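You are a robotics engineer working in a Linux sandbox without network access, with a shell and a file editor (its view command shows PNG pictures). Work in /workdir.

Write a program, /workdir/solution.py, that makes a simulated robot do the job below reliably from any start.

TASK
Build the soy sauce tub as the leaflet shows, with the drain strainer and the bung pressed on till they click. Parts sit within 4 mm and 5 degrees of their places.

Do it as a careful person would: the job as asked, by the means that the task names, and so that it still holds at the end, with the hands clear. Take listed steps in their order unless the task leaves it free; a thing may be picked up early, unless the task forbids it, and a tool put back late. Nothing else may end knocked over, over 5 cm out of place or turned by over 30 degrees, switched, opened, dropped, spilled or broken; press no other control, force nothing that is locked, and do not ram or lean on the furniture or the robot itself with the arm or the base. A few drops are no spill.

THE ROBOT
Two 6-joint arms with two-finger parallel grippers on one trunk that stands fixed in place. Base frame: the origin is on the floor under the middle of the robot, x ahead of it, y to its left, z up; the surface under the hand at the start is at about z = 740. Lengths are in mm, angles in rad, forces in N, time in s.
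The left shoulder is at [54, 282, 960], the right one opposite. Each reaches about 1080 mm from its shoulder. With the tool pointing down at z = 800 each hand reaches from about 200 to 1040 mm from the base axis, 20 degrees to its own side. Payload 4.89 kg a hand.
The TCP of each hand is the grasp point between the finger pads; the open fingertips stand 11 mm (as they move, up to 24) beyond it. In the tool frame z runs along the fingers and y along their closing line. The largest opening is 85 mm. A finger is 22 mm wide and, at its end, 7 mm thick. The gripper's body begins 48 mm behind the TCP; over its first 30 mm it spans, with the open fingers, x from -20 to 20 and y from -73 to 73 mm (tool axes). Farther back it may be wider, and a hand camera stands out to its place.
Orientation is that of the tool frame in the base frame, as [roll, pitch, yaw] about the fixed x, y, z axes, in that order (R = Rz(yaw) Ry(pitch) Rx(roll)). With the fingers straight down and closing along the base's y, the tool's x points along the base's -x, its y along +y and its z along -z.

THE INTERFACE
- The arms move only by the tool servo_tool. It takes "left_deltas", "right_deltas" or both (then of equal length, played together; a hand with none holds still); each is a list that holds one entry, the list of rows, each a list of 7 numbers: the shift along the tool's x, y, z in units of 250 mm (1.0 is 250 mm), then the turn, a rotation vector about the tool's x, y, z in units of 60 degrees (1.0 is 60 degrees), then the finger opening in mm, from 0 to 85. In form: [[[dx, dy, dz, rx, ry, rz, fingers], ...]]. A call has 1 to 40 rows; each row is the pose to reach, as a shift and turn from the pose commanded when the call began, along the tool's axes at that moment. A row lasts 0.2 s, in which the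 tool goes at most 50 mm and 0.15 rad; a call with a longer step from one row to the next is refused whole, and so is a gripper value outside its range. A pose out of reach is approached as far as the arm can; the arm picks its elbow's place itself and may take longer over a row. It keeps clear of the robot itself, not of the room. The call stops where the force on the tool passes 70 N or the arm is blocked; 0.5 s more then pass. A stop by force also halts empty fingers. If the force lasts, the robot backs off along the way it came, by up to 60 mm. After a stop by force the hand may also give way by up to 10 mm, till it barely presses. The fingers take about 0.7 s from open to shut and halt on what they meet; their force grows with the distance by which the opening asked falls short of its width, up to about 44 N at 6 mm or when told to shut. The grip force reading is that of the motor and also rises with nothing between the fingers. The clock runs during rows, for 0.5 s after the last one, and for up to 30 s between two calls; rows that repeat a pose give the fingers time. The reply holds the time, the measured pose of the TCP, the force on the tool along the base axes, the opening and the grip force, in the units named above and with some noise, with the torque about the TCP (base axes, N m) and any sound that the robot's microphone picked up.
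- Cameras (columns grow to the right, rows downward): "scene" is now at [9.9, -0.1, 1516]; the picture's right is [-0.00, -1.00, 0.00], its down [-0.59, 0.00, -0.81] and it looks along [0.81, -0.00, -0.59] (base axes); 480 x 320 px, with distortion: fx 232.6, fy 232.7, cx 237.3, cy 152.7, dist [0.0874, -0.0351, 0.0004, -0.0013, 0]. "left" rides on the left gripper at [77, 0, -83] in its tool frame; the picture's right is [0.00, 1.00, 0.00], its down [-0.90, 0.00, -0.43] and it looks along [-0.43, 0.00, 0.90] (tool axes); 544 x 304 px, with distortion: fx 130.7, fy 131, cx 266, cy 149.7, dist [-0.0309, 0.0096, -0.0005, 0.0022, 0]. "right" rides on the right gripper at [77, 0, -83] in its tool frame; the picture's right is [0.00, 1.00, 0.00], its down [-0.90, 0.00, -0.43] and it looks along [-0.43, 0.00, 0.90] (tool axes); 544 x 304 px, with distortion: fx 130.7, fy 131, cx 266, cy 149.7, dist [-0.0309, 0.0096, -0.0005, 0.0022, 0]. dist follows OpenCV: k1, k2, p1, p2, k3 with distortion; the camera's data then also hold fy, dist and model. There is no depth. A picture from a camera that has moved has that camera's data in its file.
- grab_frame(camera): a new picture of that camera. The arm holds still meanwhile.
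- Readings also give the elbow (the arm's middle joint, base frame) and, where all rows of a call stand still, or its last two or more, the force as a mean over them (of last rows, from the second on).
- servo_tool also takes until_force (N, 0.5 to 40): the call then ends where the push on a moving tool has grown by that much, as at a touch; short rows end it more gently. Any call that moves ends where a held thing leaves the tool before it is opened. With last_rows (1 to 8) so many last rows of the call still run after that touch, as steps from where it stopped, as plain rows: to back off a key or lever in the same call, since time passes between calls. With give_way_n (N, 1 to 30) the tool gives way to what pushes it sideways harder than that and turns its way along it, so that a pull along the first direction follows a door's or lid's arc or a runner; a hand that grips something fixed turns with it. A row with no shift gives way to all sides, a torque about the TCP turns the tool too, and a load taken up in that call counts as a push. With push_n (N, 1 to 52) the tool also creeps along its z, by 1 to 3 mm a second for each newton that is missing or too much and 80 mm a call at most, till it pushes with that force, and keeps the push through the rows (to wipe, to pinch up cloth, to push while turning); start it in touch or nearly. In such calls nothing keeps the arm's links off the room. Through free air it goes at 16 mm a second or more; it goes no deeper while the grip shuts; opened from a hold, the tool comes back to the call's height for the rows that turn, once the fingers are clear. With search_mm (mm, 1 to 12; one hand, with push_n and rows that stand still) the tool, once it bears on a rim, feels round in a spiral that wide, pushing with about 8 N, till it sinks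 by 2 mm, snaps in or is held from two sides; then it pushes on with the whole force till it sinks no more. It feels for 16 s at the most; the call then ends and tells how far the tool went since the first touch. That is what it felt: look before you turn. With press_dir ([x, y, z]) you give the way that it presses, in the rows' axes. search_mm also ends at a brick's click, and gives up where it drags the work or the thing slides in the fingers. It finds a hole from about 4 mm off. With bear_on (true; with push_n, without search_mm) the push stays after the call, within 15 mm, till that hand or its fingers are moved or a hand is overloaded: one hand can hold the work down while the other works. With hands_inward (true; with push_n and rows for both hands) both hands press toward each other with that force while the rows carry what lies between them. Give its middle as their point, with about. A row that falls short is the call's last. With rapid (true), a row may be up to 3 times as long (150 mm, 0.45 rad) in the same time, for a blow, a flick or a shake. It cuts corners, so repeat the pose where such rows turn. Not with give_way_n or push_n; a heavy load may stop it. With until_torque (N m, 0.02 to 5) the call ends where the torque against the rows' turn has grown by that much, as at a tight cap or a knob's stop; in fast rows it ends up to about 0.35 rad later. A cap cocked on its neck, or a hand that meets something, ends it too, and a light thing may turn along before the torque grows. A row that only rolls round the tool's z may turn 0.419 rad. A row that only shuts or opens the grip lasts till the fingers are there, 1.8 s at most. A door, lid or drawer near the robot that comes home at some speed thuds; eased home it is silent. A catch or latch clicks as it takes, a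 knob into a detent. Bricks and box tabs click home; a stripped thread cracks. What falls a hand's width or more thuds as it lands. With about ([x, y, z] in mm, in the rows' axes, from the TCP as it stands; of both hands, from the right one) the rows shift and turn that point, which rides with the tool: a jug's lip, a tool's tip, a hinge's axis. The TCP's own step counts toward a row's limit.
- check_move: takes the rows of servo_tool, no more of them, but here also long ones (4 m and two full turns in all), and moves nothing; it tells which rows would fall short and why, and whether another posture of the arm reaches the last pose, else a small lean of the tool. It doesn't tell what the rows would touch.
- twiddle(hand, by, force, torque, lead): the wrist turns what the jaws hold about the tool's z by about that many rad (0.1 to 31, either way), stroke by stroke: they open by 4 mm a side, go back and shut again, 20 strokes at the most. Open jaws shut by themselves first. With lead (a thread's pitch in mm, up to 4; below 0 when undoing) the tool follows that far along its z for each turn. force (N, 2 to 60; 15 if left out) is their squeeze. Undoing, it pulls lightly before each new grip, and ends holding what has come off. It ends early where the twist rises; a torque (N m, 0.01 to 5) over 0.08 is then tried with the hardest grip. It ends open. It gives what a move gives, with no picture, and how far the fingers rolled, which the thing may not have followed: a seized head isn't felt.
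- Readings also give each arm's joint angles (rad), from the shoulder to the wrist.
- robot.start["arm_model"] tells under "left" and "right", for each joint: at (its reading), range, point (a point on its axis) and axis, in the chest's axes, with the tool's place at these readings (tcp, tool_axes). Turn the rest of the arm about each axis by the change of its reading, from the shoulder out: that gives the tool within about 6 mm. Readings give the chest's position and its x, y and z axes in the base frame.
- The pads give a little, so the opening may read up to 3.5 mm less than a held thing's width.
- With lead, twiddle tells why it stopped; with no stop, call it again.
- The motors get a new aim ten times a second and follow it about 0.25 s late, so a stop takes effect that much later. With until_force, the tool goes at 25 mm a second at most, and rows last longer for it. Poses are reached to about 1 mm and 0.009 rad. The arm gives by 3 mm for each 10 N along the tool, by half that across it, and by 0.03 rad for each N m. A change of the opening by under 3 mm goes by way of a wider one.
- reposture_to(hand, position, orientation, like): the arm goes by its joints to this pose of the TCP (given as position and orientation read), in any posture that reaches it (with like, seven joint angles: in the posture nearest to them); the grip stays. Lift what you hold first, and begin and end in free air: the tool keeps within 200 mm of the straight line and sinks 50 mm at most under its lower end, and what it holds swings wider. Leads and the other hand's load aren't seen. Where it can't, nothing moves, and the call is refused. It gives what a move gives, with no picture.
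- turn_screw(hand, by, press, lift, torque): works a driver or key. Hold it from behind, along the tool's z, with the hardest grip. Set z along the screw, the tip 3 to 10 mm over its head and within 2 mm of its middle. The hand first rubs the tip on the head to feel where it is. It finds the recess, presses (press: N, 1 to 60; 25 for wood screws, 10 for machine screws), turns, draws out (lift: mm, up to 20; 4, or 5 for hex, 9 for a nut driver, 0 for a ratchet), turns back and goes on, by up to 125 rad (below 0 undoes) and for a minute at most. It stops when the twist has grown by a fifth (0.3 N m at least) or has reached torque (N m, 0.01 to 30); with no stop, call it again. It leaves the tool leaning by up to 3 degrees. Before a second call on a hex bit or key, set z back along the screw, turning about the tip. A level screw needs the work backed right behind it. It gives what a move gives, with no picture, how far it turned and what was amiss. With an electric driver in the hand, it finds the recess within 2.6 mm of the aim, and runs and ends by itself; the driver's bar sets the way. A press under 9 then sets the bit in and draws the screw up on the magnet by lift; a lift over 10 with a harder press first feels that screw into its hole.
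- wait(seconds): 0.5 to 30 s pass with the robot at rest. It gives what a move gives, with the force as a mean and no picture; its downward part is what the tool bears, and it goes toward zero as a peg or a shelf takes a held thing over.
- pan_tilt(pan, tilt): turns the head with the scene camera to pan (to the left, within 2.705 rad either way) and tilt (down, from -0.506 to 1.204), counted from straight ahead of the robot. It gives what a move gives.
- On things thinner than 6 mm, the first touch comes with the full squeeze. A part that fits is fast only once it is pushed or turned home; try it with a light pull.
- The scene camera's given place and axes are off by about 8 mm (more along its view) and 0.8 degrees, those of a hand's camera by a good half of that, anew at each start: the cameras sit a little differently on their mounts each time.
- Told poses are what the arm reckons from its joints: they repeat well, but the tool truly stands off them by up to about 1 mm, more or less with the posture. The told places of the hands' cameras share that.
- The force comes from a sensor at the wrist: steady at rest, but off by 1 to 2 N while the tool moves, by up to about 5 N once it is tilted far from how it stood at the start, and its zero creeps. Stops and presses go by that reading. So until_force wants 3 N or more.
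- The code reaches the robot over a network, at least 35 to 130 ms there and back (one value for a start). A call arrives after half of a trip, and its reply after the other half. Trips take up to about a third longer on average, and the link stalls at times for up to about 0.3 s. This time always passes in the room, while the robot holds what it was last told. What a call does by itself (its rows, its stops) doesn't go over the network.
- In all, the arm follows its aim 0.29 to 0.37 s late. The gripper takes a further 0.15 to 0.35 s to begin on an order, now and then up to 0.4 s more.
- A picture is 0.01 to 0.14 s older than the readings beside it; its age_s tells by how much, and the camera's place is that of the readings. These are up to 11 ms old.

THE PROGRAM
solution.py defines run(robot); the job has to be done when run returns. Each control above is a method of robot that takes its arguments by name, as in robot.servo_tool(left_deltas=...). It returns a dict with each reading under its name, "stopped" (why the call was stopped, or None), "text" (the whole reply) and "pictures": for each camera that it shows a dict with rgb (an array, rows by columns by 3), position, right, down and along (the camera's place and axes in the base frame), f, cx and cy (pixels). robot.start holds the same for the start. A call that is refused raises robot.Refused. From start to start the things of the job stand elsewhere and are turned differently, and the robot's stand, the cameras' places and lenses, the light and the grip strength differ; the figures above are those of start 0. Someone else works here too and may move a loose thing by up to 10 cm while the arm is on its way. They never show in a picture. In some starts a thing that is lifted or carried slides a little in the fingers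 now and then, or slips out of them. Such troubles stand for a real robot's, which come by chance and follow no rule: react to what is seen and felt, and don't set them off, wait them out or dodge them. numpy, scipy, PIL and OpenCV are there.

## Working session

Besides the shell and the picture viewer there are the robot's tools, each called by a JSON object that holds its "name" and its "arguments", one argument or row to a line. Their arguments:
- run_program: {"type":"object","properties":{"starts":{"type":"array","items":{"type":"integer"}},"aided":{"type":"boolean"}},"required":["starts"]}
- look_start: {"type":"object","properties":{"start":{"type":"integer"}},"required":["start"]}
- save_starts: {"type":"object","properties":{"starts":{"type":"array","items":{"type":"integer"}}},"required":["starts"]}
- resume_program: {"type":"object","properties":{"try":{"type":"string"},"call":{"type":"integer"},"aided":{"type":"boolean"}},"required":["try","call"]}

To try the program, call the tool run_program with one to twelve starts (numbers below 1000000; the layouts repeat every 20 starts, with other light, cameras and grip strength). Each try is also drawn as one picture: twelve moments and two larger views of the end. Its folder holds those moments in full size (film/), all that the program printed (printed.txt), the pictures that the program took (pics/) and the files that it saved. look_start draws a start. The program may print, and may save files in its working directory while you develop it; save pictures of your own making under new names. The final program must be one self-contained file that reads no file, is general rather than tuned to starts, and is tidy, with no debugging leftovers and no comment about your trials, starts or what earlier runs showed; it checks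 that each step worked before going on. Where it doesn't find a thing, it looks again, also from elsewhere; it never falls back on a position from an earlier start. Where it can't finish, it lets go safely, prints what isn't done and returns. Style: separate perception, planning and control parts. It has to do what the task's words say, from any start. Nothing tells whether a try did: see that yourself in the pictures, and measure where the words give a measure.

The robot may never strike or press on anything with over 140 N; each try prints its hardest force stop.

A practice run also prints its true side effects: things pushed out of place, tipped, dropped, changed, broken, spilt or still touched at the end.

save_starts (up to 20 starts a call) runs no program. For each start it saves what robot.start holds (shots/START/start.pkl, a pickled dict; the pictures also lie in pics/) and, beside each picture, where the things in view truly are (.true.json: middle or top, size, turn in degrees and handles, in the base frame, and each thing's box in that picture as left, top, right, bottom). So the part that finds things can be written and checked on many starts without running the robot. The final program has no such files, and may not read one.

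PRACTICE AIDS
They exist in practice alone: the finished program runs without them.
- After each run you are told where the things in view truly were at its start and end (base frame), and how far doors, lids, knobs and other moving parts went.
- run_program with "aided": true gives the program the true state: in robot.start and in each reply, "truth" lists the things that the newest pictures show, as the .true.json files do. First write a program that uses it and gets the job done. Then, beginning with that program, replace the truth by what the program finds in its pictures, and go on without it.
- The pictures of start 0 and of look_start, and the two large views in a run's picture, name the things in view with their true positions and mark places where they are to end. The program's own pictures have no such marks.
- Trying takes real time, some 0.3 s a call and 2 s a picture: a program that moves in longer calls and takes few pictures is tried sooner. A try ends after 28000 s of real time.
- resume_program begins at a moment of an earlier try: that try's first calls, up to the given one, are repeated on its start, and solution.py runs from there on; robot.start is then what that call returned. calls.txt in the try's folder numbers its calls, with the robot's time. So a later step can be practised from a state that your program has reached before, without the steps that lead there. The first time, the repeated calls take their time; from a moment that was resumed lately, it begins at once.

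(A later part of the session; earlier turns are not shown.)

```bash
cd /workdir; ls; wc -l src/*.py src_018/*.py
```

```text
__pycache__
base.py
build.sh
cal2.py
dev.py
e1.py
e2.py
e3.py
e4.py
ed.py
fake.py
fit0.py
geo.py
kin.py
lg.sh
m1.py
m2.py
m3.py
meas.py
model0.py
mont.py
pics
resume.txt
runs
shots
sim.py
solution.py
src
src_018
start0
t1.py
t10.py
t11.py
t12.py
t13.py
t14.py
t15.py
t16.py
t17.py
t18.py
t2.py
t3.py
t4.py
t5.py
t6.py
t7.py
t8.py
t9.py
v
x
   207 src/a_head.py
   183 src/b_kit.py
   417 src/c_see.py
   280 src/d_plan.py
    74 src/e_arm.py
   259 src/f_job.py
    93 src/y_dbg.py
     4 src/z_run.py
   207 src_018/a_head.py
   135 src_018/b_kit.py
   404 src_018/c_see.py
   276 src_018/d_plan.py
    74 src_018/e_arm.py
   259 src_018/f_job.py
    93 src_018/y_dbg.py
     4 src_018/z_run.py
  2969 total
```

```bash
cd /workdir; cat src/a_head.py src/b_kit.py
```

```text
"""Builds the soy sauce tub of the leaflet with two arms.

The file has five parts: geometry, the shapes of the kit, perception, planning and control, and the job
itself. Lengths are in mm, forces in N and angles in degrees; poses are 4 x 4 matrices.
"""
import functools
import itertools
import re

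import cv2
import numpy as np
from scipy import fft, ndimage
from scipy.optimize import linear_sum_assignment
from scipy.spatial.transform import Rotation


# ======================================================================================================
# Geometry
# ======================================================================================================

def shift(x=0.0, y=0.0, z=0.0):
    pose = np.eye(4)
    pose[:3, 3] = x, y, z
    return pose


def turn(x=0.0, y=0.0, z=0.0):
    """The turn with this rotation vector."""
    pose = np.eye(4)
    pose[:3, :3] = Rotation.from_rotvec([x, y, z], degrees=True).as_matrix()
    return pose


def nudge(six):
    return shift(*six[:3]) @ turn(*six[3:])


def inverse(pose):
    result = np.eye(4)
    result[:3, :3] = pose[:3, :3].T
    result[:3, 3] = -pose[:3, :3].T @ pose[:3, 3]
    return result


def apply(pose, points):
    return np.asarray(points, float) @ pose[:3, :3].T + pose[:3, 3]


def rotation_vector(pose):
    return Rotation.from_matrix(pose[:3, :3]).as_rotvec(degrees=True)


def difference(first, second):
    """The six numbers that nudge the first pose onto the second."""
    step = inverse(first) @ second
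    return np.r_[step[:3, 3], rotation_vector(step)]


def blend(first, second, share):
    return first @ nudge(share * difference(first, second))


def heading(pose):
    return np.degrees(np.arctan2(pose[1, 0], pose[0, 0]))


def tilt(pose):
    return np.degrees(np.arccos(np.clip(pose[2, 2], -1, 1)))


def wrapped(angle, period=360.0):
    return (angle + period / 2) % period - period / 2


def upright(x, y, z, yaw=0.0):
    return shift(x, y, z) @ turn(z=yaw)


def raised(pose, height):
    return shift(z=height) @ pose


def unit(vectors):
    return vectors / np.maximum(np.linalg.norm(vectors, axis=-1, keepdims=True), 1e-9)


def circle(radius, corners=32):
    angles = np.arange(corners) * 2 * np.pi / corners
    return radius * np.c_[np.cos(angles), np.sin(angles)]


def rectangle(x0, x1, y0, y1):
    return np.array([(x0, y0), (x1, y0), (x1, y1), (x0, y1)], float)


def at_height(polygon, z):
    return np.c_[polygon, np.full(len(polygon), float(z))]


class Block:
    """A convex solid between two counter-clockwise polygons with as many corners each."""

    def __init__(self, polygon, z0, z1, top=None, pose=np.eye(4)):
        self.low = apply(pose, at_height(polygon, z0))
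        self.high = apply(pose, at_height(polygon if top is None else top, z1))
        self.sides = unit(np.cross(np.roll(self.low, -1, 0) - self.low, self.high - self.low))
        self.up = pose[:3, 2]
        self.normals = np.vstack([self.sides, -self.up, self.up])
        self.offsets = np.sum(self.normals * np.vstack([self.low, self.low[0], self.high[0]]), 1)

    def edges(self):
        """Each edge as its two ends and the normals of the two faces that meet in it."""
        for i, side in enumerate(self.sides):
            j = (i + 1) % len(self.sides)
            yield self.low[i], self.low[j], side, -self.up
            yield self.high[i], self.high[j], side, self.up
            yield self.low[j], self.high[j], side, self.sides[j]

    def depth(self, points):
        """How far the points lie inside; negative outside."""
        return np.min(self.offsets - points @ self.normals.T, axis=-1)

    def skin(self, spacing):
        """Points over the whole surface, about that far apart."""
        def patch(a, b, c, d):
            u = np.linspace(0, 1, 2 + int(max(np.linalg.norm(b - a), np.linalg.norm(d - c)) / spacing))
            v = np.linspace(0, 1, 2 + int(max(np.linalg.norm(c - a), np.linalg.norm(d - b)) / spacing))
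            near, far = a + np.outer(u, b - a), c + np.outer(u, d - c)
            return (near + v[:, None, None] * (far - near)).reshape(-1, 3)

        low, high, count = self.low, self.high, len(self.low)
        patches = [patch(low[i - 1], low[i], high[i - 1], high[i]) for i in range(count)]
        patches += [patch(cap[i], cap[i + 1], cap[-1 - i], cap[-2 - i])
                    for cap in (low, high) for i in range((count - 1) // 2)]
        points = np.vstack(patches)
        return points[np.unique(np.round(points / spacing * 1.5), axis=0, return_index=True)[1]]

    def hides(self, points, eye):
        """Which of the points this solid hides from the eye."""
        room = self.offsets - 0.15 - points @ self.normals.T
        rate = (eye - points) @ self.normals.T
        cross = room / np.where(np.abs(rate) < 1e-9, 1e-9, rate)
        enter = np.where(rate <= -1e-9, cross, 0).max(1)
        leave = np.where(rate > -1e-9, cross, 1).min(1)
        return np.maximum(enter, 0) < np.minimum(leave, 1)


def box(x0, x1, y0, y1, z0, z1):
    return Block(rectangle(x0, x1, y0, y1), z0, z1)


def cylinder(radius, z0, z1, top_radius=None, pose=np.eye(4)):
    return Block(circle(radius), z0, z1, circle(top_radius or radius), pose)


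def ring(inner, outer, z0, z1, pose=np.eye(4), pieces=32):
    inside, outside = circle(inner, pieces), circle(outer, pieces)
    return [Block(np.array([inside[i - 1], outside[i - 1], outside[i], inside[i]]), z0, z1, pose=pose)
            for i in range(pieces)]


class Shape:
    """A rigid thing as points along its edges: those of its blocks, and outlines that lie on its faces.

    An outline is (polygon, pose, contrast), counter-clockwise in the x-y plane of its pose and seen from
    +z. Its contrast is 1 where it is darker inside, -1 where it is brighter inside and 0 where unknown.
    """

    def __init__(self, blocks=(), outlines=(), hidden=(), spacing=2.0):
        self.blocks, self.shown = list(blocks) + list(hidden), len(blocks)
        rows = []

        def add(start, end, first, second, smooth, contrast):
            length = np.linalg.norm(end - start)
            count = max(1, int(round(length / spacing)))
            margin = 1.2 / length if length > 6 and count > 1 else 0.5 / count
            for share in np.linspace(margin, 1 - margin, count):
                rows.append(np.r_[start + share * (end - start), (end - start) / length, first, second,
                                  smooth, contrast])

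        for block in blocks:
            for start, end, first, second in block.edges():
                add(start, end, first, second, first @ second > 0.95, 0)
        for polygon, pose, contrast in outlines:
            corners = apply(pose, at_height(polygon, 0))
            for start, end in zip(corners, np.roll(corners, -1, 0)):
                add(start, end, pose[:3, 2], pose[:3, 2], False, contrast)
        rows = np.array(rows)
        points, first, second = rows[:, :3], rows[:, 6:9], rows[:, 9:12]
        joined = np.zeros(len(rows), bool)
        for block in self.blocks:
            joined |= block.depth(points + 0.3 * first - 0.1 * second) > 0.02
            joined |= block.depth(points + 0.3 * second - 0.1 * first) > 0.02
        rows = rows[~joined]
        self.points, self.tangents, self.first, self.second = np.split(rows[:, :12], 4, axis=1)
        self.smooth, self.contrast = rows[:, 12] > 0, rows[:, 13]
        self.radius = np.linalg.norm(self.points, axis=1).max()
        self.bounds = box(*np.c_[self.points.min(0) - 0.5, self.points.max(0) + 0.5].ravel())

    def visible(self, eye):
        """Which edge points show from this place in the shape's own frame."""
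        sight = unit(eye - self.points)
        first, second = np.sum(sight * self.first, 1), np.sum(sight * self.second, 1)
        seen = np.where(self.smooth, first * second < 0, np.maximum(first, second) > 0.05)
        for block in self.blocks:
            seen[seen] = ~block.hides(self.points[seen], eye)
        return seen


# ======================================================================================================
# The hand and the kit
# ======================================================================================================

CAMERA = np.array([77.0, 0.0, -83.0, 1.0])


def finger_length(gap):
    """How far the fingertips stand beyond the TCP at this opening."""
    return np.interp(gap, [0, 10, 20, 30, 40, 50, 60, 70, 85], [24, 24, 23.5, 22.6, 21.4, 19.9, 17.9, 15.5, 11])


def gripper_blocks(gap, spare=0.0):
    """The gripper in the tool's frame, with its fingers oversize by `spare`."""
    half, tip = gap / 2, finger_length(gap)
    blocks = [box(-21, 21, -64 - gap / 8, 64 + gap / 8, -140, -46)]
    for pose in (turn(), turn(z=180)):
        pad = rectangle(-11 - spare, 11 + spare, half - spare / 3, half + 8 + 2 * spare)
        blocks.append(Block(pad, -48, tip + spare, pose=pose))
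        blocks.append(Block(rectangle(-21, 21, max(half - 25, 0), half + 45), -48, tip - 36,
                            rectangle(-15, 15, half + 1, half + 22), pose))
    return blocks


@functools.cache
def hand_skin(gap, coarseness=1):
    """Points on the gripper, its camera and the wrist, in the tool's frame."""
    body, *fingers = gripper_blocks(gap)
    bulk = [body, box(38, 105, -18, 18, -115, -73), Block(circle(42, 12), -250, -74)]
    return np.vstack([block.skin(spacing * coarseness)
                      for blocks, spacing in ((fingers[::2], 3.5), (fingers[1::2], 7), (bulk, 11)) for block in blocks])


class Grip:
    """Ways to hold a part across one width: the tool's poses in the part's frame, and how ill each holds."""

    def __init__(self, width, tools, costs, room):
        self.width, self.tools, self.costs = width, np.array(tools), np.array(costs, float)
        self.opening, self.release = round(width + room), round(width + 7)


def from_above(width, low, middle=(0, 0), headings=range(0, 360, 15), room=14, max_lean=50):
    """Grips on an upright part: the fingers close round `middle` along one of the headings, and their tips go
    no lower than `low`. The hand may lean about the closing line."""
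    tools, costs = [], []
    for lean, heading_ in itertools.product(range(-max_lean, max_lean + 1, 5), headings):
        back = finger_length(width) - (9 - 11 * abs(np.sin(np.radians(lean)))) / np.cos(np.radians(lean))
        tools.append(upright(*middle, low + 9, heading_ - 90) @ turn(y=180 + lean) @ shift(z=-back))
        costs.append(abs(lean) / 2 + max(65 - np.linalg.norm((tools[-1] @ CAMERA)[:2] - middle), 0) / 3)
    return Grip(width, tools, costs, room)


def from_all_round(skin, width, line, headings=(0,)):
    """Grips from every side on a part with that skin: the fingers close along the y axis of the pose `line`,
    which may be turned by the headings about the part's z. The more of the pads bears, the better they hold."""
    tools, costs, tip = [], [], finger_length(width)
    for flip, angle, depth in itertools.product((0, 180), range(0, 360, 10), (9, 6, 3, 0, -3, -6, -9)):
        tool = line @ turn(z=flip) @ turn(y=angle) @ shift(z=depth - tip)
        x, y, z = apply(inverse(tool), skin).T
        between = y[(np.abs(x) < 11) & (z < tip) & (z > tip - 30) & (np.abs(y) < width / 2 + 12)]
        bearing = min(np.sum(between > width / 2 - 2), np.sum(between < 2 - width / 2))
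        if bearing >= 5 and np.abs(between).max() < width / 2 + 1.5:
            tools += [turn(z=heading_) @ tool for heading_ in headings]
            costs += [20 + 150 / np.sqrt(bearing)] * len(headings)
    return Grip(width, tools, costs, 16)


class Kind:
    """A sort of thing. The origin of a part is on the face that it rests on when built in.

    symmetry is the least turn about z that leaves it the same, 0 for a round part; height is that of its
    origin above the tray, as it is laid out. grips are those for the upright part. For a fallen one, lines
    are the arguments of further grips, and rests the turns in which it may be laid down to be gripped anew.
    """

    def __init__(self, name, shape, colour, symmetry, height=0.0, grips=(), lines=(), rests=(turn(),)):
        self.name, self.shape, self.colour, self.symmetry = name, shape, colour, symmetry
        self.laid_out, self.grips, self.lines = shift(z=height), list(grips), lines
        self.skin = np.vstack([block.skin(5) for block in shape.blocks])
        self.middle = (self.skin.min(0) + self.skin.max(0)) / 2
        self.core = np.vstack([0.5 * (corners + corners.mean(0)) for block in shape.blocks[:shape.shown]
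                               for corners in [np.vstack([block.low, block.high])]])
        self.rests = [rest @ shift(*-self.middle) for rest in rests]
        self.rests = [raised(rest, -apply(rest, self.skin)[:, 2].min()) for rest in self.rests]

    def all_grips(self):
        skin = np.vstack([block.skin(2) for block in self.shape.blocks])
        return self.grips + [from_all_round(skin, *line) for line in self.lines]


class Thing:
    """One thing: where it was last seen, and the thing that it is seated in, if any."""

    def __init__(self, kind, pose, on=None):
        self.kind, self.pose, self.on = kind, pose, on

    @property
    def middle(self):
        return apply(self.pose, self.kind.middle)


TABLE, TRAY = 740.0, 750.0
BOARD_TOP, DRUM_TOP, STAVE_STEP, STAVE_TOP = 14.0, 72.0, 82.0, 110.0
SLOT_RADIUS, DISH_PLACE, DRUM_RADIUS, SPIGOT_HEIGHT = 64.0, -124.7, 83.0, 44.0
GROOVES, GROOVE_TOP, RACK_PLACES = (30.0, 125.0), 24.0, range(-120, 121, 48)
ALL_ROUND, HALF_ROUND = range(0, 360, 15), range(0, 180, 15)
ALONG_X, ALONG_Z = turn(z=90), turn(x=90)

# Colours as the mean and the spread of log(red / green), log(blue / green) and log(green), less the drum's.
PINE = (-0.24, 0.12, 0.6), (0.08, 0.12, 0.3)
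PALE_WOOD = (-0.03, -0.08, 0.1), (0.1, 0.18, 0.55)
DARK_WOOD = (-0.02, 0.14, -0.35), (0.13, 0.17, 0.42)
STEEL = (-0.31, 0.35, 0.25), (0.1, 0.12, 0.35)
CHINA = (-0.34, 0.39, 0.8), (0.08, 0.09, 0.3)
COPPER = (0.22, -0.4, -0.1), (0.22, 0.35, 0.55)


def slot_pose(angle):
    """Where a stave stands in the tub; angle 0 is opposite the spigot."""
    return turn(z=angle) @ shift(SLOT_RADIUS, 0, DRUM_TOP)


def stave_section(radius):
    """A stave's cross-section where its outer face has this radius in the tub."""
    angles = np.linspace(-1, 1, 5) * (np.radians(15) - 0.4 / radius)
    return np.vstack([(-5.7, -15.2), radius * np.c_[np.cos(angles), np.sin(angles)] - (SLOT_RADIUS, 0), (-5.7, 15.2)])


def hoop(name, radius, height, low):
    """A hoop is held by its wall."""
    grips = [from_above(3, low, radius * point, (angle, angle + 180), 10, 20)
             for angle, point in zip(ALL_ROUND, circle(1, len(ALL_ROUND)))]
    return Kind(name, Shape(ring(radius - 1.5, radius + 1.5, 0, height), spacing=4), COPPER, 0, 0, grips,
                [(3, shift(0, radius, height / 2), ALL_ROUND)])


MORTISES = [(rectangle(-5.5, 5.5, -10.5, 10.5), slot_pose(angle), 1) for angle in range(0, 360, 30)]
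SPIGOT_HOLE = (rectangle(-7, 7, -7, 7), shift(-DRUM_RADIUS, 0, SPIGOT_HEIGHT) @ turn(y=-90), 1)
MORTISE_RING = Shape(outlines=MORTISES, spacing=2.5)
TUB_FRONT = Shape([box(-161, -60, -89, 89, 0, BOARD_TOP)], [SPIGOT_HOLE],
                  [box(-100, 89, -89.5, 89.5, 0, BOARD_TOP + 0.5), cylinder(DRUM_RADIUS, BOARD_TOP, DRUM_TOP)], spacing=3)

TUB = Kind("tub bottom", Shape([box(-161, 89, -89, 89, 0, BOARD_TOP), cylinder(DRUM_RADIUS, BOARD_TOP, DRUM_TOP),
                                cylinder(8, DRUM_TOP, 81)] + ring(22.6, 25.4, BOARD_TOP, 20, shift(DISH_PLACE), 16),
                               MORTISES + [SPIGOT_HOLE], spacing=3), PALE_WOOD, 360)
STAVE_TRAY = Kind("stave tray", Shape([box(-165, 165, -145, 145, 0, 10)]
                                      + [box(x + side - 4, x + side + 4, -145, 145, 10, GROOVE_TOP)
                                         for x in GROOVES for side in (-9.75, 9.75)], spacing=7), PINE, 360)
HOOP_TRAY = Kind("hoop tray", Shape([box(-164, 164, -144, 144, 0, 10), box(-25, 25, -73, -65, 10, 18),
                                     box(-25, 25, -103, -95, 10, 18)] + ring(7, 12, 10, 28, shift(-100, -85), 12),
                                    spacing=5), PINE, 360)

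STAVE = Kind("stave", Shape([Block(stave_section(74), 0, STAVE_STEP), Block(stave_section(69.5), STAVE_STEP, 105.5),
                             Block(stave_section(69.5), 105.5, STAVE_TOP, stave_section(67)), box(-5, 5, -10, 10, -14, 0)]),
             PALE_WOOD, 360, 14, [from_above(11, STAVE_STEP + 3, headings=(0, 180), room=13)],
             [(11, shift(z=97) @ ALONG_X), (34.6, shift(0, 0, 97))]
             + [line for z in (25, 65) for line in ((15.7, shift(2.15, 0, z) @ ALONG_X), (36.8, shift(3, 0, z)))],
             (turn(y=-90), turn(y=90)))
STRAINER = Kind("drain strainer", Shape([cylinder(18, 0, 22), cylinder(18, 22, 26.5, 15.7)]),
                STEEL, 0, 0, [from_above(36, 4)],
                [(36, shift(z=12), HALF_ROUND), (26.5, shift(z=13.25) @ ALONG_Z)], (turn(), turn(y=90)))
DISH = Kind("drip dish", Shape([cylinder(19, 0, 14, 24)], [(circle(21.5), shift(z=14), 0)]),
            CHINA, 0, 0, [from_above(48, 6.5)], [(48, shift(z=10), HALF_ROUND)], (turn(), turn(y=60), turn(y=180)))
SPIGOT = Kind("spigot", Shape([box(-48, 0, -11, 11, -10, 10), box(0, 30, -6.5, 6.5, -6.5, 6.5)],
                              [(circle(5.5, 16), shift(-20, 0, 10), 1)]),
              DARK_WOOD, 360, 18.2, [from_above(22, -7, (-28, 0), (90, 270))],
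              [line for x in (-34, -16) for line in ((22, shift(x)), (20, shift(x) @ ALONG_Z))],
              (turn(), turn(y=-90), turn(x=90), turn(x=-90), turn(x=180)))
KEY = Kind("spigot key", Shape([box(-5, 5, -16, 16, 0, 18), cylinder(5, -16, 0)]),
           DARK_WOOD, 180, 18, [from_above(10, 3, headings=(0, 180)), from_above(32, 3, headings=(90, 270))],
           [(32, shift(z=9)), (10, shift(z=9) @ ALONG_X)], (turn(y=90), turn(x=90)))
BROAD_HOOP = hoop("broad hoop", 76.5, 26, 9)
NARROW_HOOP = hoop("narrow hoop", 72, 16, 6)
LID = Kind("lid", Shape([cylinder(55, -7, 0), cylinder(70, 0, 8), box(36, 48, -45, 45, 8, 24),
                         box(-48, -36, -45, 45, 8, 24)], [(circle(8, 16), shift(z=8), 0)], spacing=3),
           PALE_WOOD, 180, 7, [from_above(12, 10, (x, 0), (0, 180)) for x in (-42, 42)],
           [(12, shift(42, y, 17) @ ALONG_X, (0, 180)) for y in (-28, 0, 28)])
BUNG = Kind("bung", Shape([cylinder(8, -14, 0), cylinder(14, 0, 13.5), cylinder(14, 13.5, 16.5, 11)]),
            DARK_WOOD, 0, 14, [from_above(28, 3)],
            [(28, shift(z=7), HALF_ROUND), (30.5, shift(z=1.25) @ ALONG_Z)], (turn(), turn(y=90)))
```

```bash
cd /workdir; cat src/c_see.py
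```

```text
# ======================================================================================================
# Perception
# ======================================================================================================

def log_colour(rgb):
    red, green, blue = np.moveaxis(np.log(rgb + 0.02), -1, 0)
    return np.stack([red - green, blue - green, green], -1)


class Camera:
    """What is learnt about a hand's camera: how far it sits off its told place, and how it shows the drum."""

    def __init__(self):
        self.mount_error, self.drum_colour = np.zeros(6), np.array([0.35, -0.42, -0.9])


class View:
    """One picture of a hand's camera, with where the camera and the tool were."""

    def __init__(self, picture, tool, gap, camera):
        self.rgb = np.asarray(picture["rgb"], np.float32) / 255
        self.light = self.rgb ** 2.2
        self.told = shift(*picture["position"])
        axes = np.array([picture["right"], picture["down"], picture["along"]], float).T
        self.told[:3, :3] = Rotation.from_matrix(axes).as_matrix()
        self.focal = np.array([picture["f"], picture.get("fy", picture["f"])])
        self.middle = np.array([picture["cx"], picture["cy"]]) - 0.5
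        self.distortion = np.asarray(picture.get("dist", np.zeros(5)), float)
        self.tool, self.gripper = tool, gripper_blocks(gap, 1.5)
        self.camera = camera

    @property
    def pose(self):
        return self.told @ nudge(self.camera.mount_error)

    def pixels(self, points):
        """Where points given in the camera's frame fall in the picture."""
        depth = np.maximum(points[..., 2], 1e-3)
        x, y = np.clip(points[..., 0] / depth, -3, 3), np.clip(points[..., 1] / depth, -3, 3)
        k1, k2, p1, p2, k3 = self.distortion
        r2 = x * x + y * y
        radial = 1 + r2 * (k1 + r2 * (k2 + r2 * k3))
        bent = np.stack([x * radial + 2 * p1 * x * y + p2 * (r2 + 2 * x * x),
                         y * radial + p1 * (r2 + 2 * y * y) + 2 * p2 * x * y], -1)
        return bent * self.focal + self.middle

    def project(self, points):
        return self.pixels(apply(inverse(self.pose), points))

    def shows(self, points, border=4):
        """Which points of the base frame are in the picture and not behind the gripper."""
        pixels = self.project(points)
        seen = np.all((pixels > border) & (pixels < np.array(self.rgb.shape[1::-1]) - 1 - border), -1)
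        to_tool = inverse(self.tool)
        local, eye = apply(to_tool, points), apply(to_tool, self.pose[:3, 3])
        for block in self.gripper:
            seen[seen] = ~block.hides(local[seen], eye)
        return seen

    def colour(self, points):
        pixels = self.project(np.asarray(points, float)).astype(np.float32).reshape(1, -1, 2)
        return cv2.remap(self.rgb, pixels, None, cv2.INTER_LINEAR)[0]

    def likeness(self, rgb, colour):
        """From 0 to 1: how well these samples of the picture go with the colour."""
        off = (log_colour(rgb) - np.float32(self.camera.drum_colour + colour[0])) / np.float32(colour[1])
        return 1 / (1 + (np.sum(off ** 2, -1) / 2.5) ** 2)


def unscreened(points, eye, screens, seen):
    """Takes from the points marked as seen those that lie behind one of the screens: (shape, pose)."""
    for shape, pose in screens:
        back = inverse(pose)
        local, local_eye = apply(back, points), apply(back, eye)
        behind = seen & shape.bounds.hides(local, local_eye)
        if behind.any():
            seen[behind] = ~np.any([block.hides(local[behind], local_eye) for block in shape.blocks], 0)
    return seen


class Edges:
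    """The edges of one picture that lie near those of a shape, searched across them."""

    STEP = 0.25

    def __init__(self, view, shape, pose, reach, screens=()):
        """pose is the shape's pose in the base frame, reach the search distance in pixels; screens are
        (shape, pose) of other things that may stand in the way."""
        camera = view.pose
        world = apply(pose, shape.points)
        seen = shape.visible(apply(inverse(pose), camera[:3, 3]))
        seen[seen] = view.shows(world[seen])
        seen = unscreened(world, camera[:3, 3], screens, seen)
        self.view, self.index, self.points = view, np.flatnonzero(seen), shape.points[seen]
        self.found, self.across = np.zeros((0, 2)), np.zeros((0, 2))
        self.weight, self.strength = np.zeros(0), np.zeros(0)
        if seen.any():
            self._search(shape, inverse(camera) @ pose, reach)

    def _search(self, shape, in_camera, reach):
        view = self.view
        pixels = view.pixels(apply(in_camera, self.points))
        along = view.pixels(apply(in_camera, self.points + shape.tangents[self.index])) - pixels
        scale = np.linalg.norm(along, axis=1)
        along = unit(along)
        self.across = np.c_[-along[:, 1], along[:, 0]]
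        offsets = np.arange(-reach - 1, reach + 1.01, self.STEP)
        profile = 0
        for side in (-0.7, 0, 0.7):
            grid = (pixels + side * along)[:, None] + offsets[None, :, None] * self.across[:, None]
            profile = profile + cv2.remap(view.light, grid.astype(np.float32), None, cv2.INTER_CUBIC) / 3
        slope, offsets = profile[:, 6:] - profile[:, :-6], offsets[3:-3]
        slope = slope / (np.maximum(profile.mean(1, keepdims=True), 0) + 0.004) ** 0.55
        strength = np.linalg.norm(slope, axis=2)
        strength[shape.contrast[self.index, None] * slope.sum(2) < 0] = 0
        inner = strength[:, 1:-1]
        peaks = (inner >= strength[:, :-2]) & (inner > strength[:, 2:])
        merit = np.sqrt(inner) * peaks * np.exp(-0.5 * (offsets[1:-1] / (0.8 * reach)) ** 2)
        rows, best = np.arange(len(pixels)), merit.argmax(1) + 1
        before, peak, after = (strength[rows, best + k] for k in (-1, 0, 1))
        fine = np.clip(0.5 * (before - after) / np.minimum(before - 2 * peak + after, -1e-9), -1, 1)
        self.found = pixels + (offsets[best] + self.STEP * fine)[:, None] * self.across
        self.strength = peak * (merit.max(1) > 0)
        self.weight = np.clip((self.strength - 0.03) / 0.15, 0, 1) * np.minimum(1, 2 * scale)

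    def misses(self, in_camera):
        """How far, in pixels, the shape's edges lie from those found, with the shape at this pose."""
        return np.sum((self.view.pixels(apply(in_camera, self.points)) - self.found) * self.across, 1)


def solve(residuals, start, spread, weights, softness):
    """Robust Gauss-Newton on pixel misses, with a Gaussian prior of that spread round zero."""
    values = np.array(start, float)
    for _ in range(4):
        misses = residuals(values)
        slopes = np.array([(residuals(values + 0.01 * step) - misses) / 0.01 for step in np.eye(len(values))])
        trust = weights / (1 + (misses / softness) ** 2) ** 2 / 0.6 ** 2
        normal = (slopes * trust) @ slopes.T + np.diag(spread ** -2.0)
        values -= np.linalg.solve(normal, (slopes * trust) @ misses + values / spread ** 2)
    return values


class Fit:
    """The result of laying a shape onto pictures; support is the share of its edges that they bear out."""

    def __init__(self, pose, support):
        self.pose, self.support = pose, support


def fit_shape(shape, views, pose, spread, reaches=(3, 2, 1.5), screens=(), about=None):
    """Refines the shape's pose. spread is how far it may be off in the six directions of its own frame, or
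    of the frame `about`; reaches are the search distances in pixels, one for each round.

    Neighbouring edge points share their errors, so those of one picture count as 80 at most.
    """
    about, spread = pose if about is None else about, np.asarray(spread, float)
    free, within = spread > 0, inverse(about) @ pose
    to_camera = [inverse(view.pose) for view in views]

    def placed(values):
        six = np.zeros(6)
        six[free] = values
        return about @ nudge(six) @ within

    def residuals(values):
        now = placed(values)
        return np.concatenate([edge.misses(frame @ now) for edge, frame in zip(edges, to_camera)])

    values = np.zeros(free.sum())
    for reach in reaches:
        edges = [Edges(view, shape, placed(values), reach, screens) for view in views]
        if sum(len(edge.weight) for edge in edges) < 12:
            return Fit(pose, 0.0)
        weights = np.concatenate([edge.weight / max(1, edge.weight.sum() / 80) for edge in edges])
        values = solve(residuals, values, spread[free], weights, 0.6 * reach)
    strong = np.concatenate([edge.strength for edge in edges]) > 0.05
    return Fit(placed(values), np.mean(strong & (np.abs(residuals(values)) < 0.7)))


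def chart(views, corner, size, cell, z, colour):
    """The views laid on the level plane at height z; what truly lies at that height adds up over the views.

    Gives the edges, as complex numbers with twice the edge's direction as their angle, and the likeness to
    the colour.
    """
    coarse = np.array(size) // 4
    x, y = (corner[k] + cell * (4 * np.arange(coarse[k]) + 1.5) for k in (0, 1))
    grid = np.stack([*np.meshgrid(x, y, indexing="ij"), np.full(coarse, z)], -1)
    edges, weights = np.zeros(size, np.complex64), np.full(size, 0.02, np.float32)
    likeness = weights * np.float32(np.log(0.1))
    for view in views:
        sight = view.pose[:3, 3] - grid
        distance = np.linalg.norm(sight, axis=-1)
        detail = view.focal[0] * sight[..., 2] / distance ** 2
        seen = view.shows(grid.reshape(-1, 3)).reshape(coarse) & (sight[..., 2] > 40)
        weight = cv2.erode((seen * np.minimum(detail, 0.4) ** 2).astype(np.float32), None)
        pixels, weight, detail = (cv2.resize(layer.astype(np.float32), size[::-1])
                                  for layer in (view.project(grid), weight, detail))
        flat = cv2.GaussianBlur(cv2.remap(view.rgb, pixels, None, cv2.INTER_LINEAR), None, 0.7)
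        slope = (cv2.Sobel(flat, -1, 0, 1) + 1j * cv2.Sobel(flat, -1, 1, 0)) / 8
        faint = 0.035 * np.clip(detail * cell, 0.3, 1.5)
        edges += weight * np.sum(slope ** 2, -1) / (np.sum(np.abs(slope) ** 2, -1) + faint ** 2)
        likeness += weight * np.log(0.1 + view.likeness(flat, colour))
        weights += weight
    return ndimage.gaussian_filter(edges / weights, 0.8), np.exp(likeness / weights) - 0.1


def propose(shape, colour, rest, symmetry, views, area, count):
    """Likely poses of a shape that lies as `rest` says, turned about z and shifted within the area
    (x0, x1, y0, y1), as (score, pose), best first. Only its level edges that show from above count."""
    points = apply(rest, shape.points)
    tangents, outward = (vectors @ rest[:3, :3].T for vectors in (shape.tangents, shape.first + shape.second))
    level = shape.visible(apply(inverse(rest), [0, 0, 1e5])) & (np.abs(tangents[:, 2]) < 0.4)
    heights = points[level, 2]
    points, tangents, outward = (rows[level, 0] + 1j * rows[level, 1] for rows in (points, tangents, outward))
    outward = (np.abs(outward) > 0.3) * np.exp(1j * np.angle(outward))
    radius = np.abs(points).max() + 5
    cell = float(np.clip(radius / 45, 1.5, 3.0))
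    corner = np.array(area[::2]) - radius
    size = tuple(4 * fft.next_fast_len(int((area[k + 1] - area[k] + 2 * radius) / cell / 4) + 1) for k in (0, 2))

    def spectrum(places, values):
        cells, pattern = np.round(places / cell), np.zeros(size, np.complex64)
        np.add.at(pattern, (cells.real.astype(int), cells.imag.astype(int)), values)
        return np.conj(fft.fft2(pattern))

    layers = np.round((heights.max() - heights) / 9)
    layers = [layers == layer for layer in np.unique(layers) if np.mean(layers == layer) > 0.08]
    charts = [[fft.fft2(image) for image in chart(views, corner, size, cell, heights[layer].mean(), colour)]
              for layer in layers]
    best, best_yaw = np.full(size, -np.inf), np.zeros(size)
    for yaw in np.linspace(0, symmetry, 1 + int(np.radians(symmetry) * radius / (2.5 * cell)), endpoint=False):
        spin, total = np.exp(1j * np.radians(yaw)), 0
        for layer, (edges, likeness) in zip(layers, charts):
            rim, out = points[layer] * spin, outward[layer] * spin
            total = total + edges * spectrum(rim, -(tangents[layer] * spin) ** 2)
            total = total + likeness * spectrum(np.r_[rim - 2 * out, rim + 4 * out], np.r_[abs(out), -0.6 * abs(out)])
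        score = fft.ifft2(total).real / np.sum(layers)
        best_yaw[score > best] = yaw
        best = np.maximum(best, score)
    places = corner + cell * np.argwhere(best == ndimage.maximum_filter(best, 9))
    places = places[np.all((places >= area[::2]) & (places <= area[1::2]), 1)]
    cells = tuple(np.round((places - corner) / cell).astype(int).T)
    return [(best[cells][k], upright(*places[k], 0, best_yaw[cells][k]) @ rest)
            for k in np.argsort(-best[cells])[:count]]


def calibrate(views, tub):
    """Finds how a camera truly sits on its mount, from views of the bare tub bottom from several sides.

    Writes that and the drum's colour into the views' camera, and returns the fit of the tub.
    """
    camera = views[0].camera
    spread = np.array([5, 5, 8, 0.6, 0.6, 0.6, 12, 12, 0.6, 4])

    def placed(values):
        return tub @ upright(*values[6:])

    def residuals(values):
        return np.concatenate([edge.misses(inverse(edge.view.told @ nudge(values[:6])) @ placed(values))
                               for edge in edges])

    apart = [fit_shape(TUB.shape, [view], tub, (8, 8, 8, 0.7, 0.7, 2), (7, 4, 2.5)).pose for view in views]
    values, poses = np.r_[camera.mount_error, np.zeros(4)], apart
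    for softness in (2.0, 0.8, 0.5):
        edges = [Edges(view, MORTISE_RING, pose, 2) for view, pose in zip(views, poses)]
        weights = np.concatenate([edge.weight for edge in edges])
        for factor in (3, 1):
            values = solve(residuals, values, spread, weights, factor * softness)
        camera.mount_error, poses = values[:6], [placed(values)] * len(views)
    spots = apply(placed(values), at_height(np.vstack([circle(25), circle(45)]), DRUM_TOP))
    camera.drum_colour = np.median(log_colour(np.vstack([view.colour(spots)[view.shows(spots)] for view in views])), 0)
    return Fit(placed(values), np.mean(np.abs(residuals(values)) < 0.7))


def face_front(views, tub):
    """The tub's pose turned on by whole slots, till the long end of its board is where the pictures show it."""
    poses = [tub @ turn(z=angle) for angle in range(0, 360, 30)]
    fits = [fit_shape(TUB_FRONT, views, pose, (0.5, 0.5, 0, 0, 0, 0.3), (2, 1.5)) for pose in poses]
    best = np.argmax([fit.support for fit in fits])
    note("front", best, np.array([fit.support for fit in fits]) * 100)
    return Fit(upright(*tub[:2, 3], TABLE, heading(poses[best])), fits[best].support)


def nearest_views(views, point, count, showing_only=True):
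    showing = [view for view in views if not showing_only or view.shows(point[None])[0]]
    return sorted(showing, key=lambda view: np.linalg.norm(view.pose[:3, 3] - point))[:count]


def colour_match(kind, pose, views, screens=()):
    """How well the pictures show the part's colour where its body would be."""
    points, matches = apply(pose, kind.core), []
    for view in views:
        seen = unscreened(points, view.pose[:3, 3], screens, view.shows(points))
        matches += list(view.likeness(view.colour(points), kind.colour)[seen])
    return np.mean(matches) if matches else 0.0


def clash(kind, pose, shape, other_pose):
    """Whether the part would share room with the other shape."""
    if np.linalg.norm(pose[:3, 3] - other_pose[:3, 3]) > kind.shape.radius + shape.radius:
        return False
    step = inverse(other_pose) @ pose
    for body, points in ((shape, apply(step, kind.core)), (kind.shape, apply(inverse(step), shape.points[::4]))):
        if np.mean(np.max([block.depth(points) for block in body.blocks], 0) > -2) > 0.2:
            return True
    return False


def examine(kind, pose, views, screens, spread=(3, 3, 0.3, 0, 0, 4), reaches=(3, 2, 1.5), about=None):
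    """Fits the part to the pictures near that pose; its support also counts the colour."""
    fit = fit_shape(kind.shape, views, pose, spread, reaches, screens, about)
    fit.support *= min(1.0, colour_match(kind, fit.pose, views, screens) / 0.6)
    return fit


def examine_held(kind, pose, view, screens):
    """Fits a part that should be at that pose in the fingers, but may have slid, swivelled or drooped there."""
    pads, hangs = view.tool @ shift(z=14), kind in (BROAD_HOOP, NARROW_HOOP)
    best = fit_shape(kind.shape, [view], pose, (1, 0.3, 0.7, 3 if hangs else 0.4, 0.6, 0.5), screens=screens, about=pads)
    note("in hand", best.support, difference(pose, best.pose))
    if hangs:
        droop = np.sign(np.cross(pose[:3, 3] - pads[:3, 3], (0, 0, -1)) @ pads[:3, 0])
        guesses = [(0, droop * angle, swivel) for angle in (3, 6, 10, 14, 19, 25) for swivel in (0, -5, 5)]
    else:
        guesses = [(sag, 0, swivel) for sag in (0, 4, 8, 13) for swivel in (0, -4, 4, -9, 9) if best.support < 0.65]
    bar = best.support + (0.03 if hangs else 0.12)
    for sag, droop, swivel in guesses:
        slid = raised(pads @ turn(droop, swivel) @ inverse(pads) @ pose, -sag)
        fit = fit_shape(kind.shape, [view], slid, (2.5, 0.6, 2.5, 3 if hangs else 1, 3, 1), screens=screens, about=pads)
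        if fit.support > bar:
            best, bar = fit, fit.support
    if guesses:
        note("SLID?", best.support, difference(pose, best.pose))
    return best


class Bench:
    """What is known of the things on the table."""

    AREA = (580, 990, -640, 520)
    SURE = 0.5

    def __init__(self):
        self.things = []

    def the(self, kind):
        return next((thing for thing in self.things if thing.kind is kind), None)

    def loose(self, kind):
        return [thing for thing in self.things if thing.kind is kind and thing.on is not self.the(TUB)]

    def solids(self, without=None):
        return [(thing.kind.shape, thing.pose) for thing in self.things if thing is not without]

    def room(self, without=None):
        return Room(self.solids(without))

    def move(self, thing, pose):
        """Puts a thing at that pose, with all that is seated in it."""
        for other in self.things:
            if other.on is thing:
                other.pose = pose @ inverse(thing.pose) @ other.pose
        thing.pose = pose

    def check(self, fixture, view):
        """Refines the pose of the tub or a tray as this picture's arm reckons it; tells whether it is still there."""
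        level = upright(*fixture.pose[:2, 3], TABLE, heading(fixture.pose))
        fit = fit_shape(fixture.kind.shape, [view], level, (2, 2, 1, 0.2, 0.2, 0.8), (3, 2, 1.5), self.solids(fixture))
        note(fixture.kind.name[:3], fit.support, difference(level, fit.pose))
        if fit.support >= self.SURE:
            self.move(fixture, fit.pose)
        return fit.support >= self.SURE

    def find_tub(self, views, area=AREA):
        """The best fit of the tub bottom, with room for the errors of a camera that isn't calibrated."""
        fits = [fit_shape(TUB.shape, nearest_views(views, pose[:3, 3], 1), pose, (20, 20, 20, 2, 2, 8), (6, 3, 1.5))
                for _, pose in propose(TUB.shape, TUB.colour, shift(z=TABLE), 360, views, area, 3)]
        best = max(fits, key=lambda fit: fit.support)
        return Fit(face_front(nearest_views(views, best.pose[:3, 3], 1), best.pose).pose, best.support)

    def find_tray(self, kind, views, area):
        """The best fit of a tray within the area."""
        fits = [fit_shape(kind.shape, nearest_views(views, pose[:3, 3] + (0, 0, 300), 4, False), pose @ turn(z=angle),
                          (5, 5, 1, 0, 0, 2), (4, 2.5, 1.5), self.solids(self.the(kind)))
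                for _, pose in propose(kind.shape, kind.colour, shift(z=TABLE), 360, views, area, 2) for angle in (0, 180)]
        note("tray", [(fit.support, fit.pose[:3, 3], heading(fit.pose)) for fit in fits])
        return max(fits, key=lambda fit: fit.support)

    def stock_rack(self, views):
        """Adds the staves that the pictures show at the evenly spaced places in the grooves."""
        tray = self.the(STAVE_TRAY)
        places = [tray.pose @ shift(x, y, GROOVE_TOP) for x in GROOVES for y in RACK_PLACES]
        staves = [Thing(STAVE, pose, tray) for pose in places
                  if not any(clash(STAVE, pose, STAVE.shape, stave.pose) for stave in self.loose(STAVE))]
        self.things += staves
        for stave in staves:
            fit = examine(STAVE, stave.pose, nearest_views(views, stave.middle, 4), self.solids(stave), (0.5, 2, 0.5, 0, 0, 0))
            note("rack", fit.support, difference(stave.pose, fit.pose))
            if fit.support < 0.4:
                self.things.remove(stave)
            elif np.linalg.norm(difference(stave.pose, fit.pose)) > 2.5:
                stave.pose = fit.pose

    def find(self, kind, views, area=AREA):
        """The best fit of a part that stands as it is laid out, on a tray or the table, and isn't known yet."""
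        solids, room, fits = self.solids(), self.room(), [Fit(None, 0.0)]
        for level in (TRAY, TABLE):
            for _, pose in propose(kind.shape, kind.colour, raised(kind.laid_out, level), kind.symmetry, views, area, 6):
                near = nearest_views(views, apply(pose, kind.middle), 6)
                if colour_match(kind, pose, near, solids) > 0.3 and not any(clash(kind, pose, *solid) for solid in solids):
                    fit = examine(kind, pose, near[:3], solids)
                    if room.bears(apply(fit.pose, kind.skin)):
                        fits.append(fit)
        return max(fits, key=lambda fit: fit.support)
```

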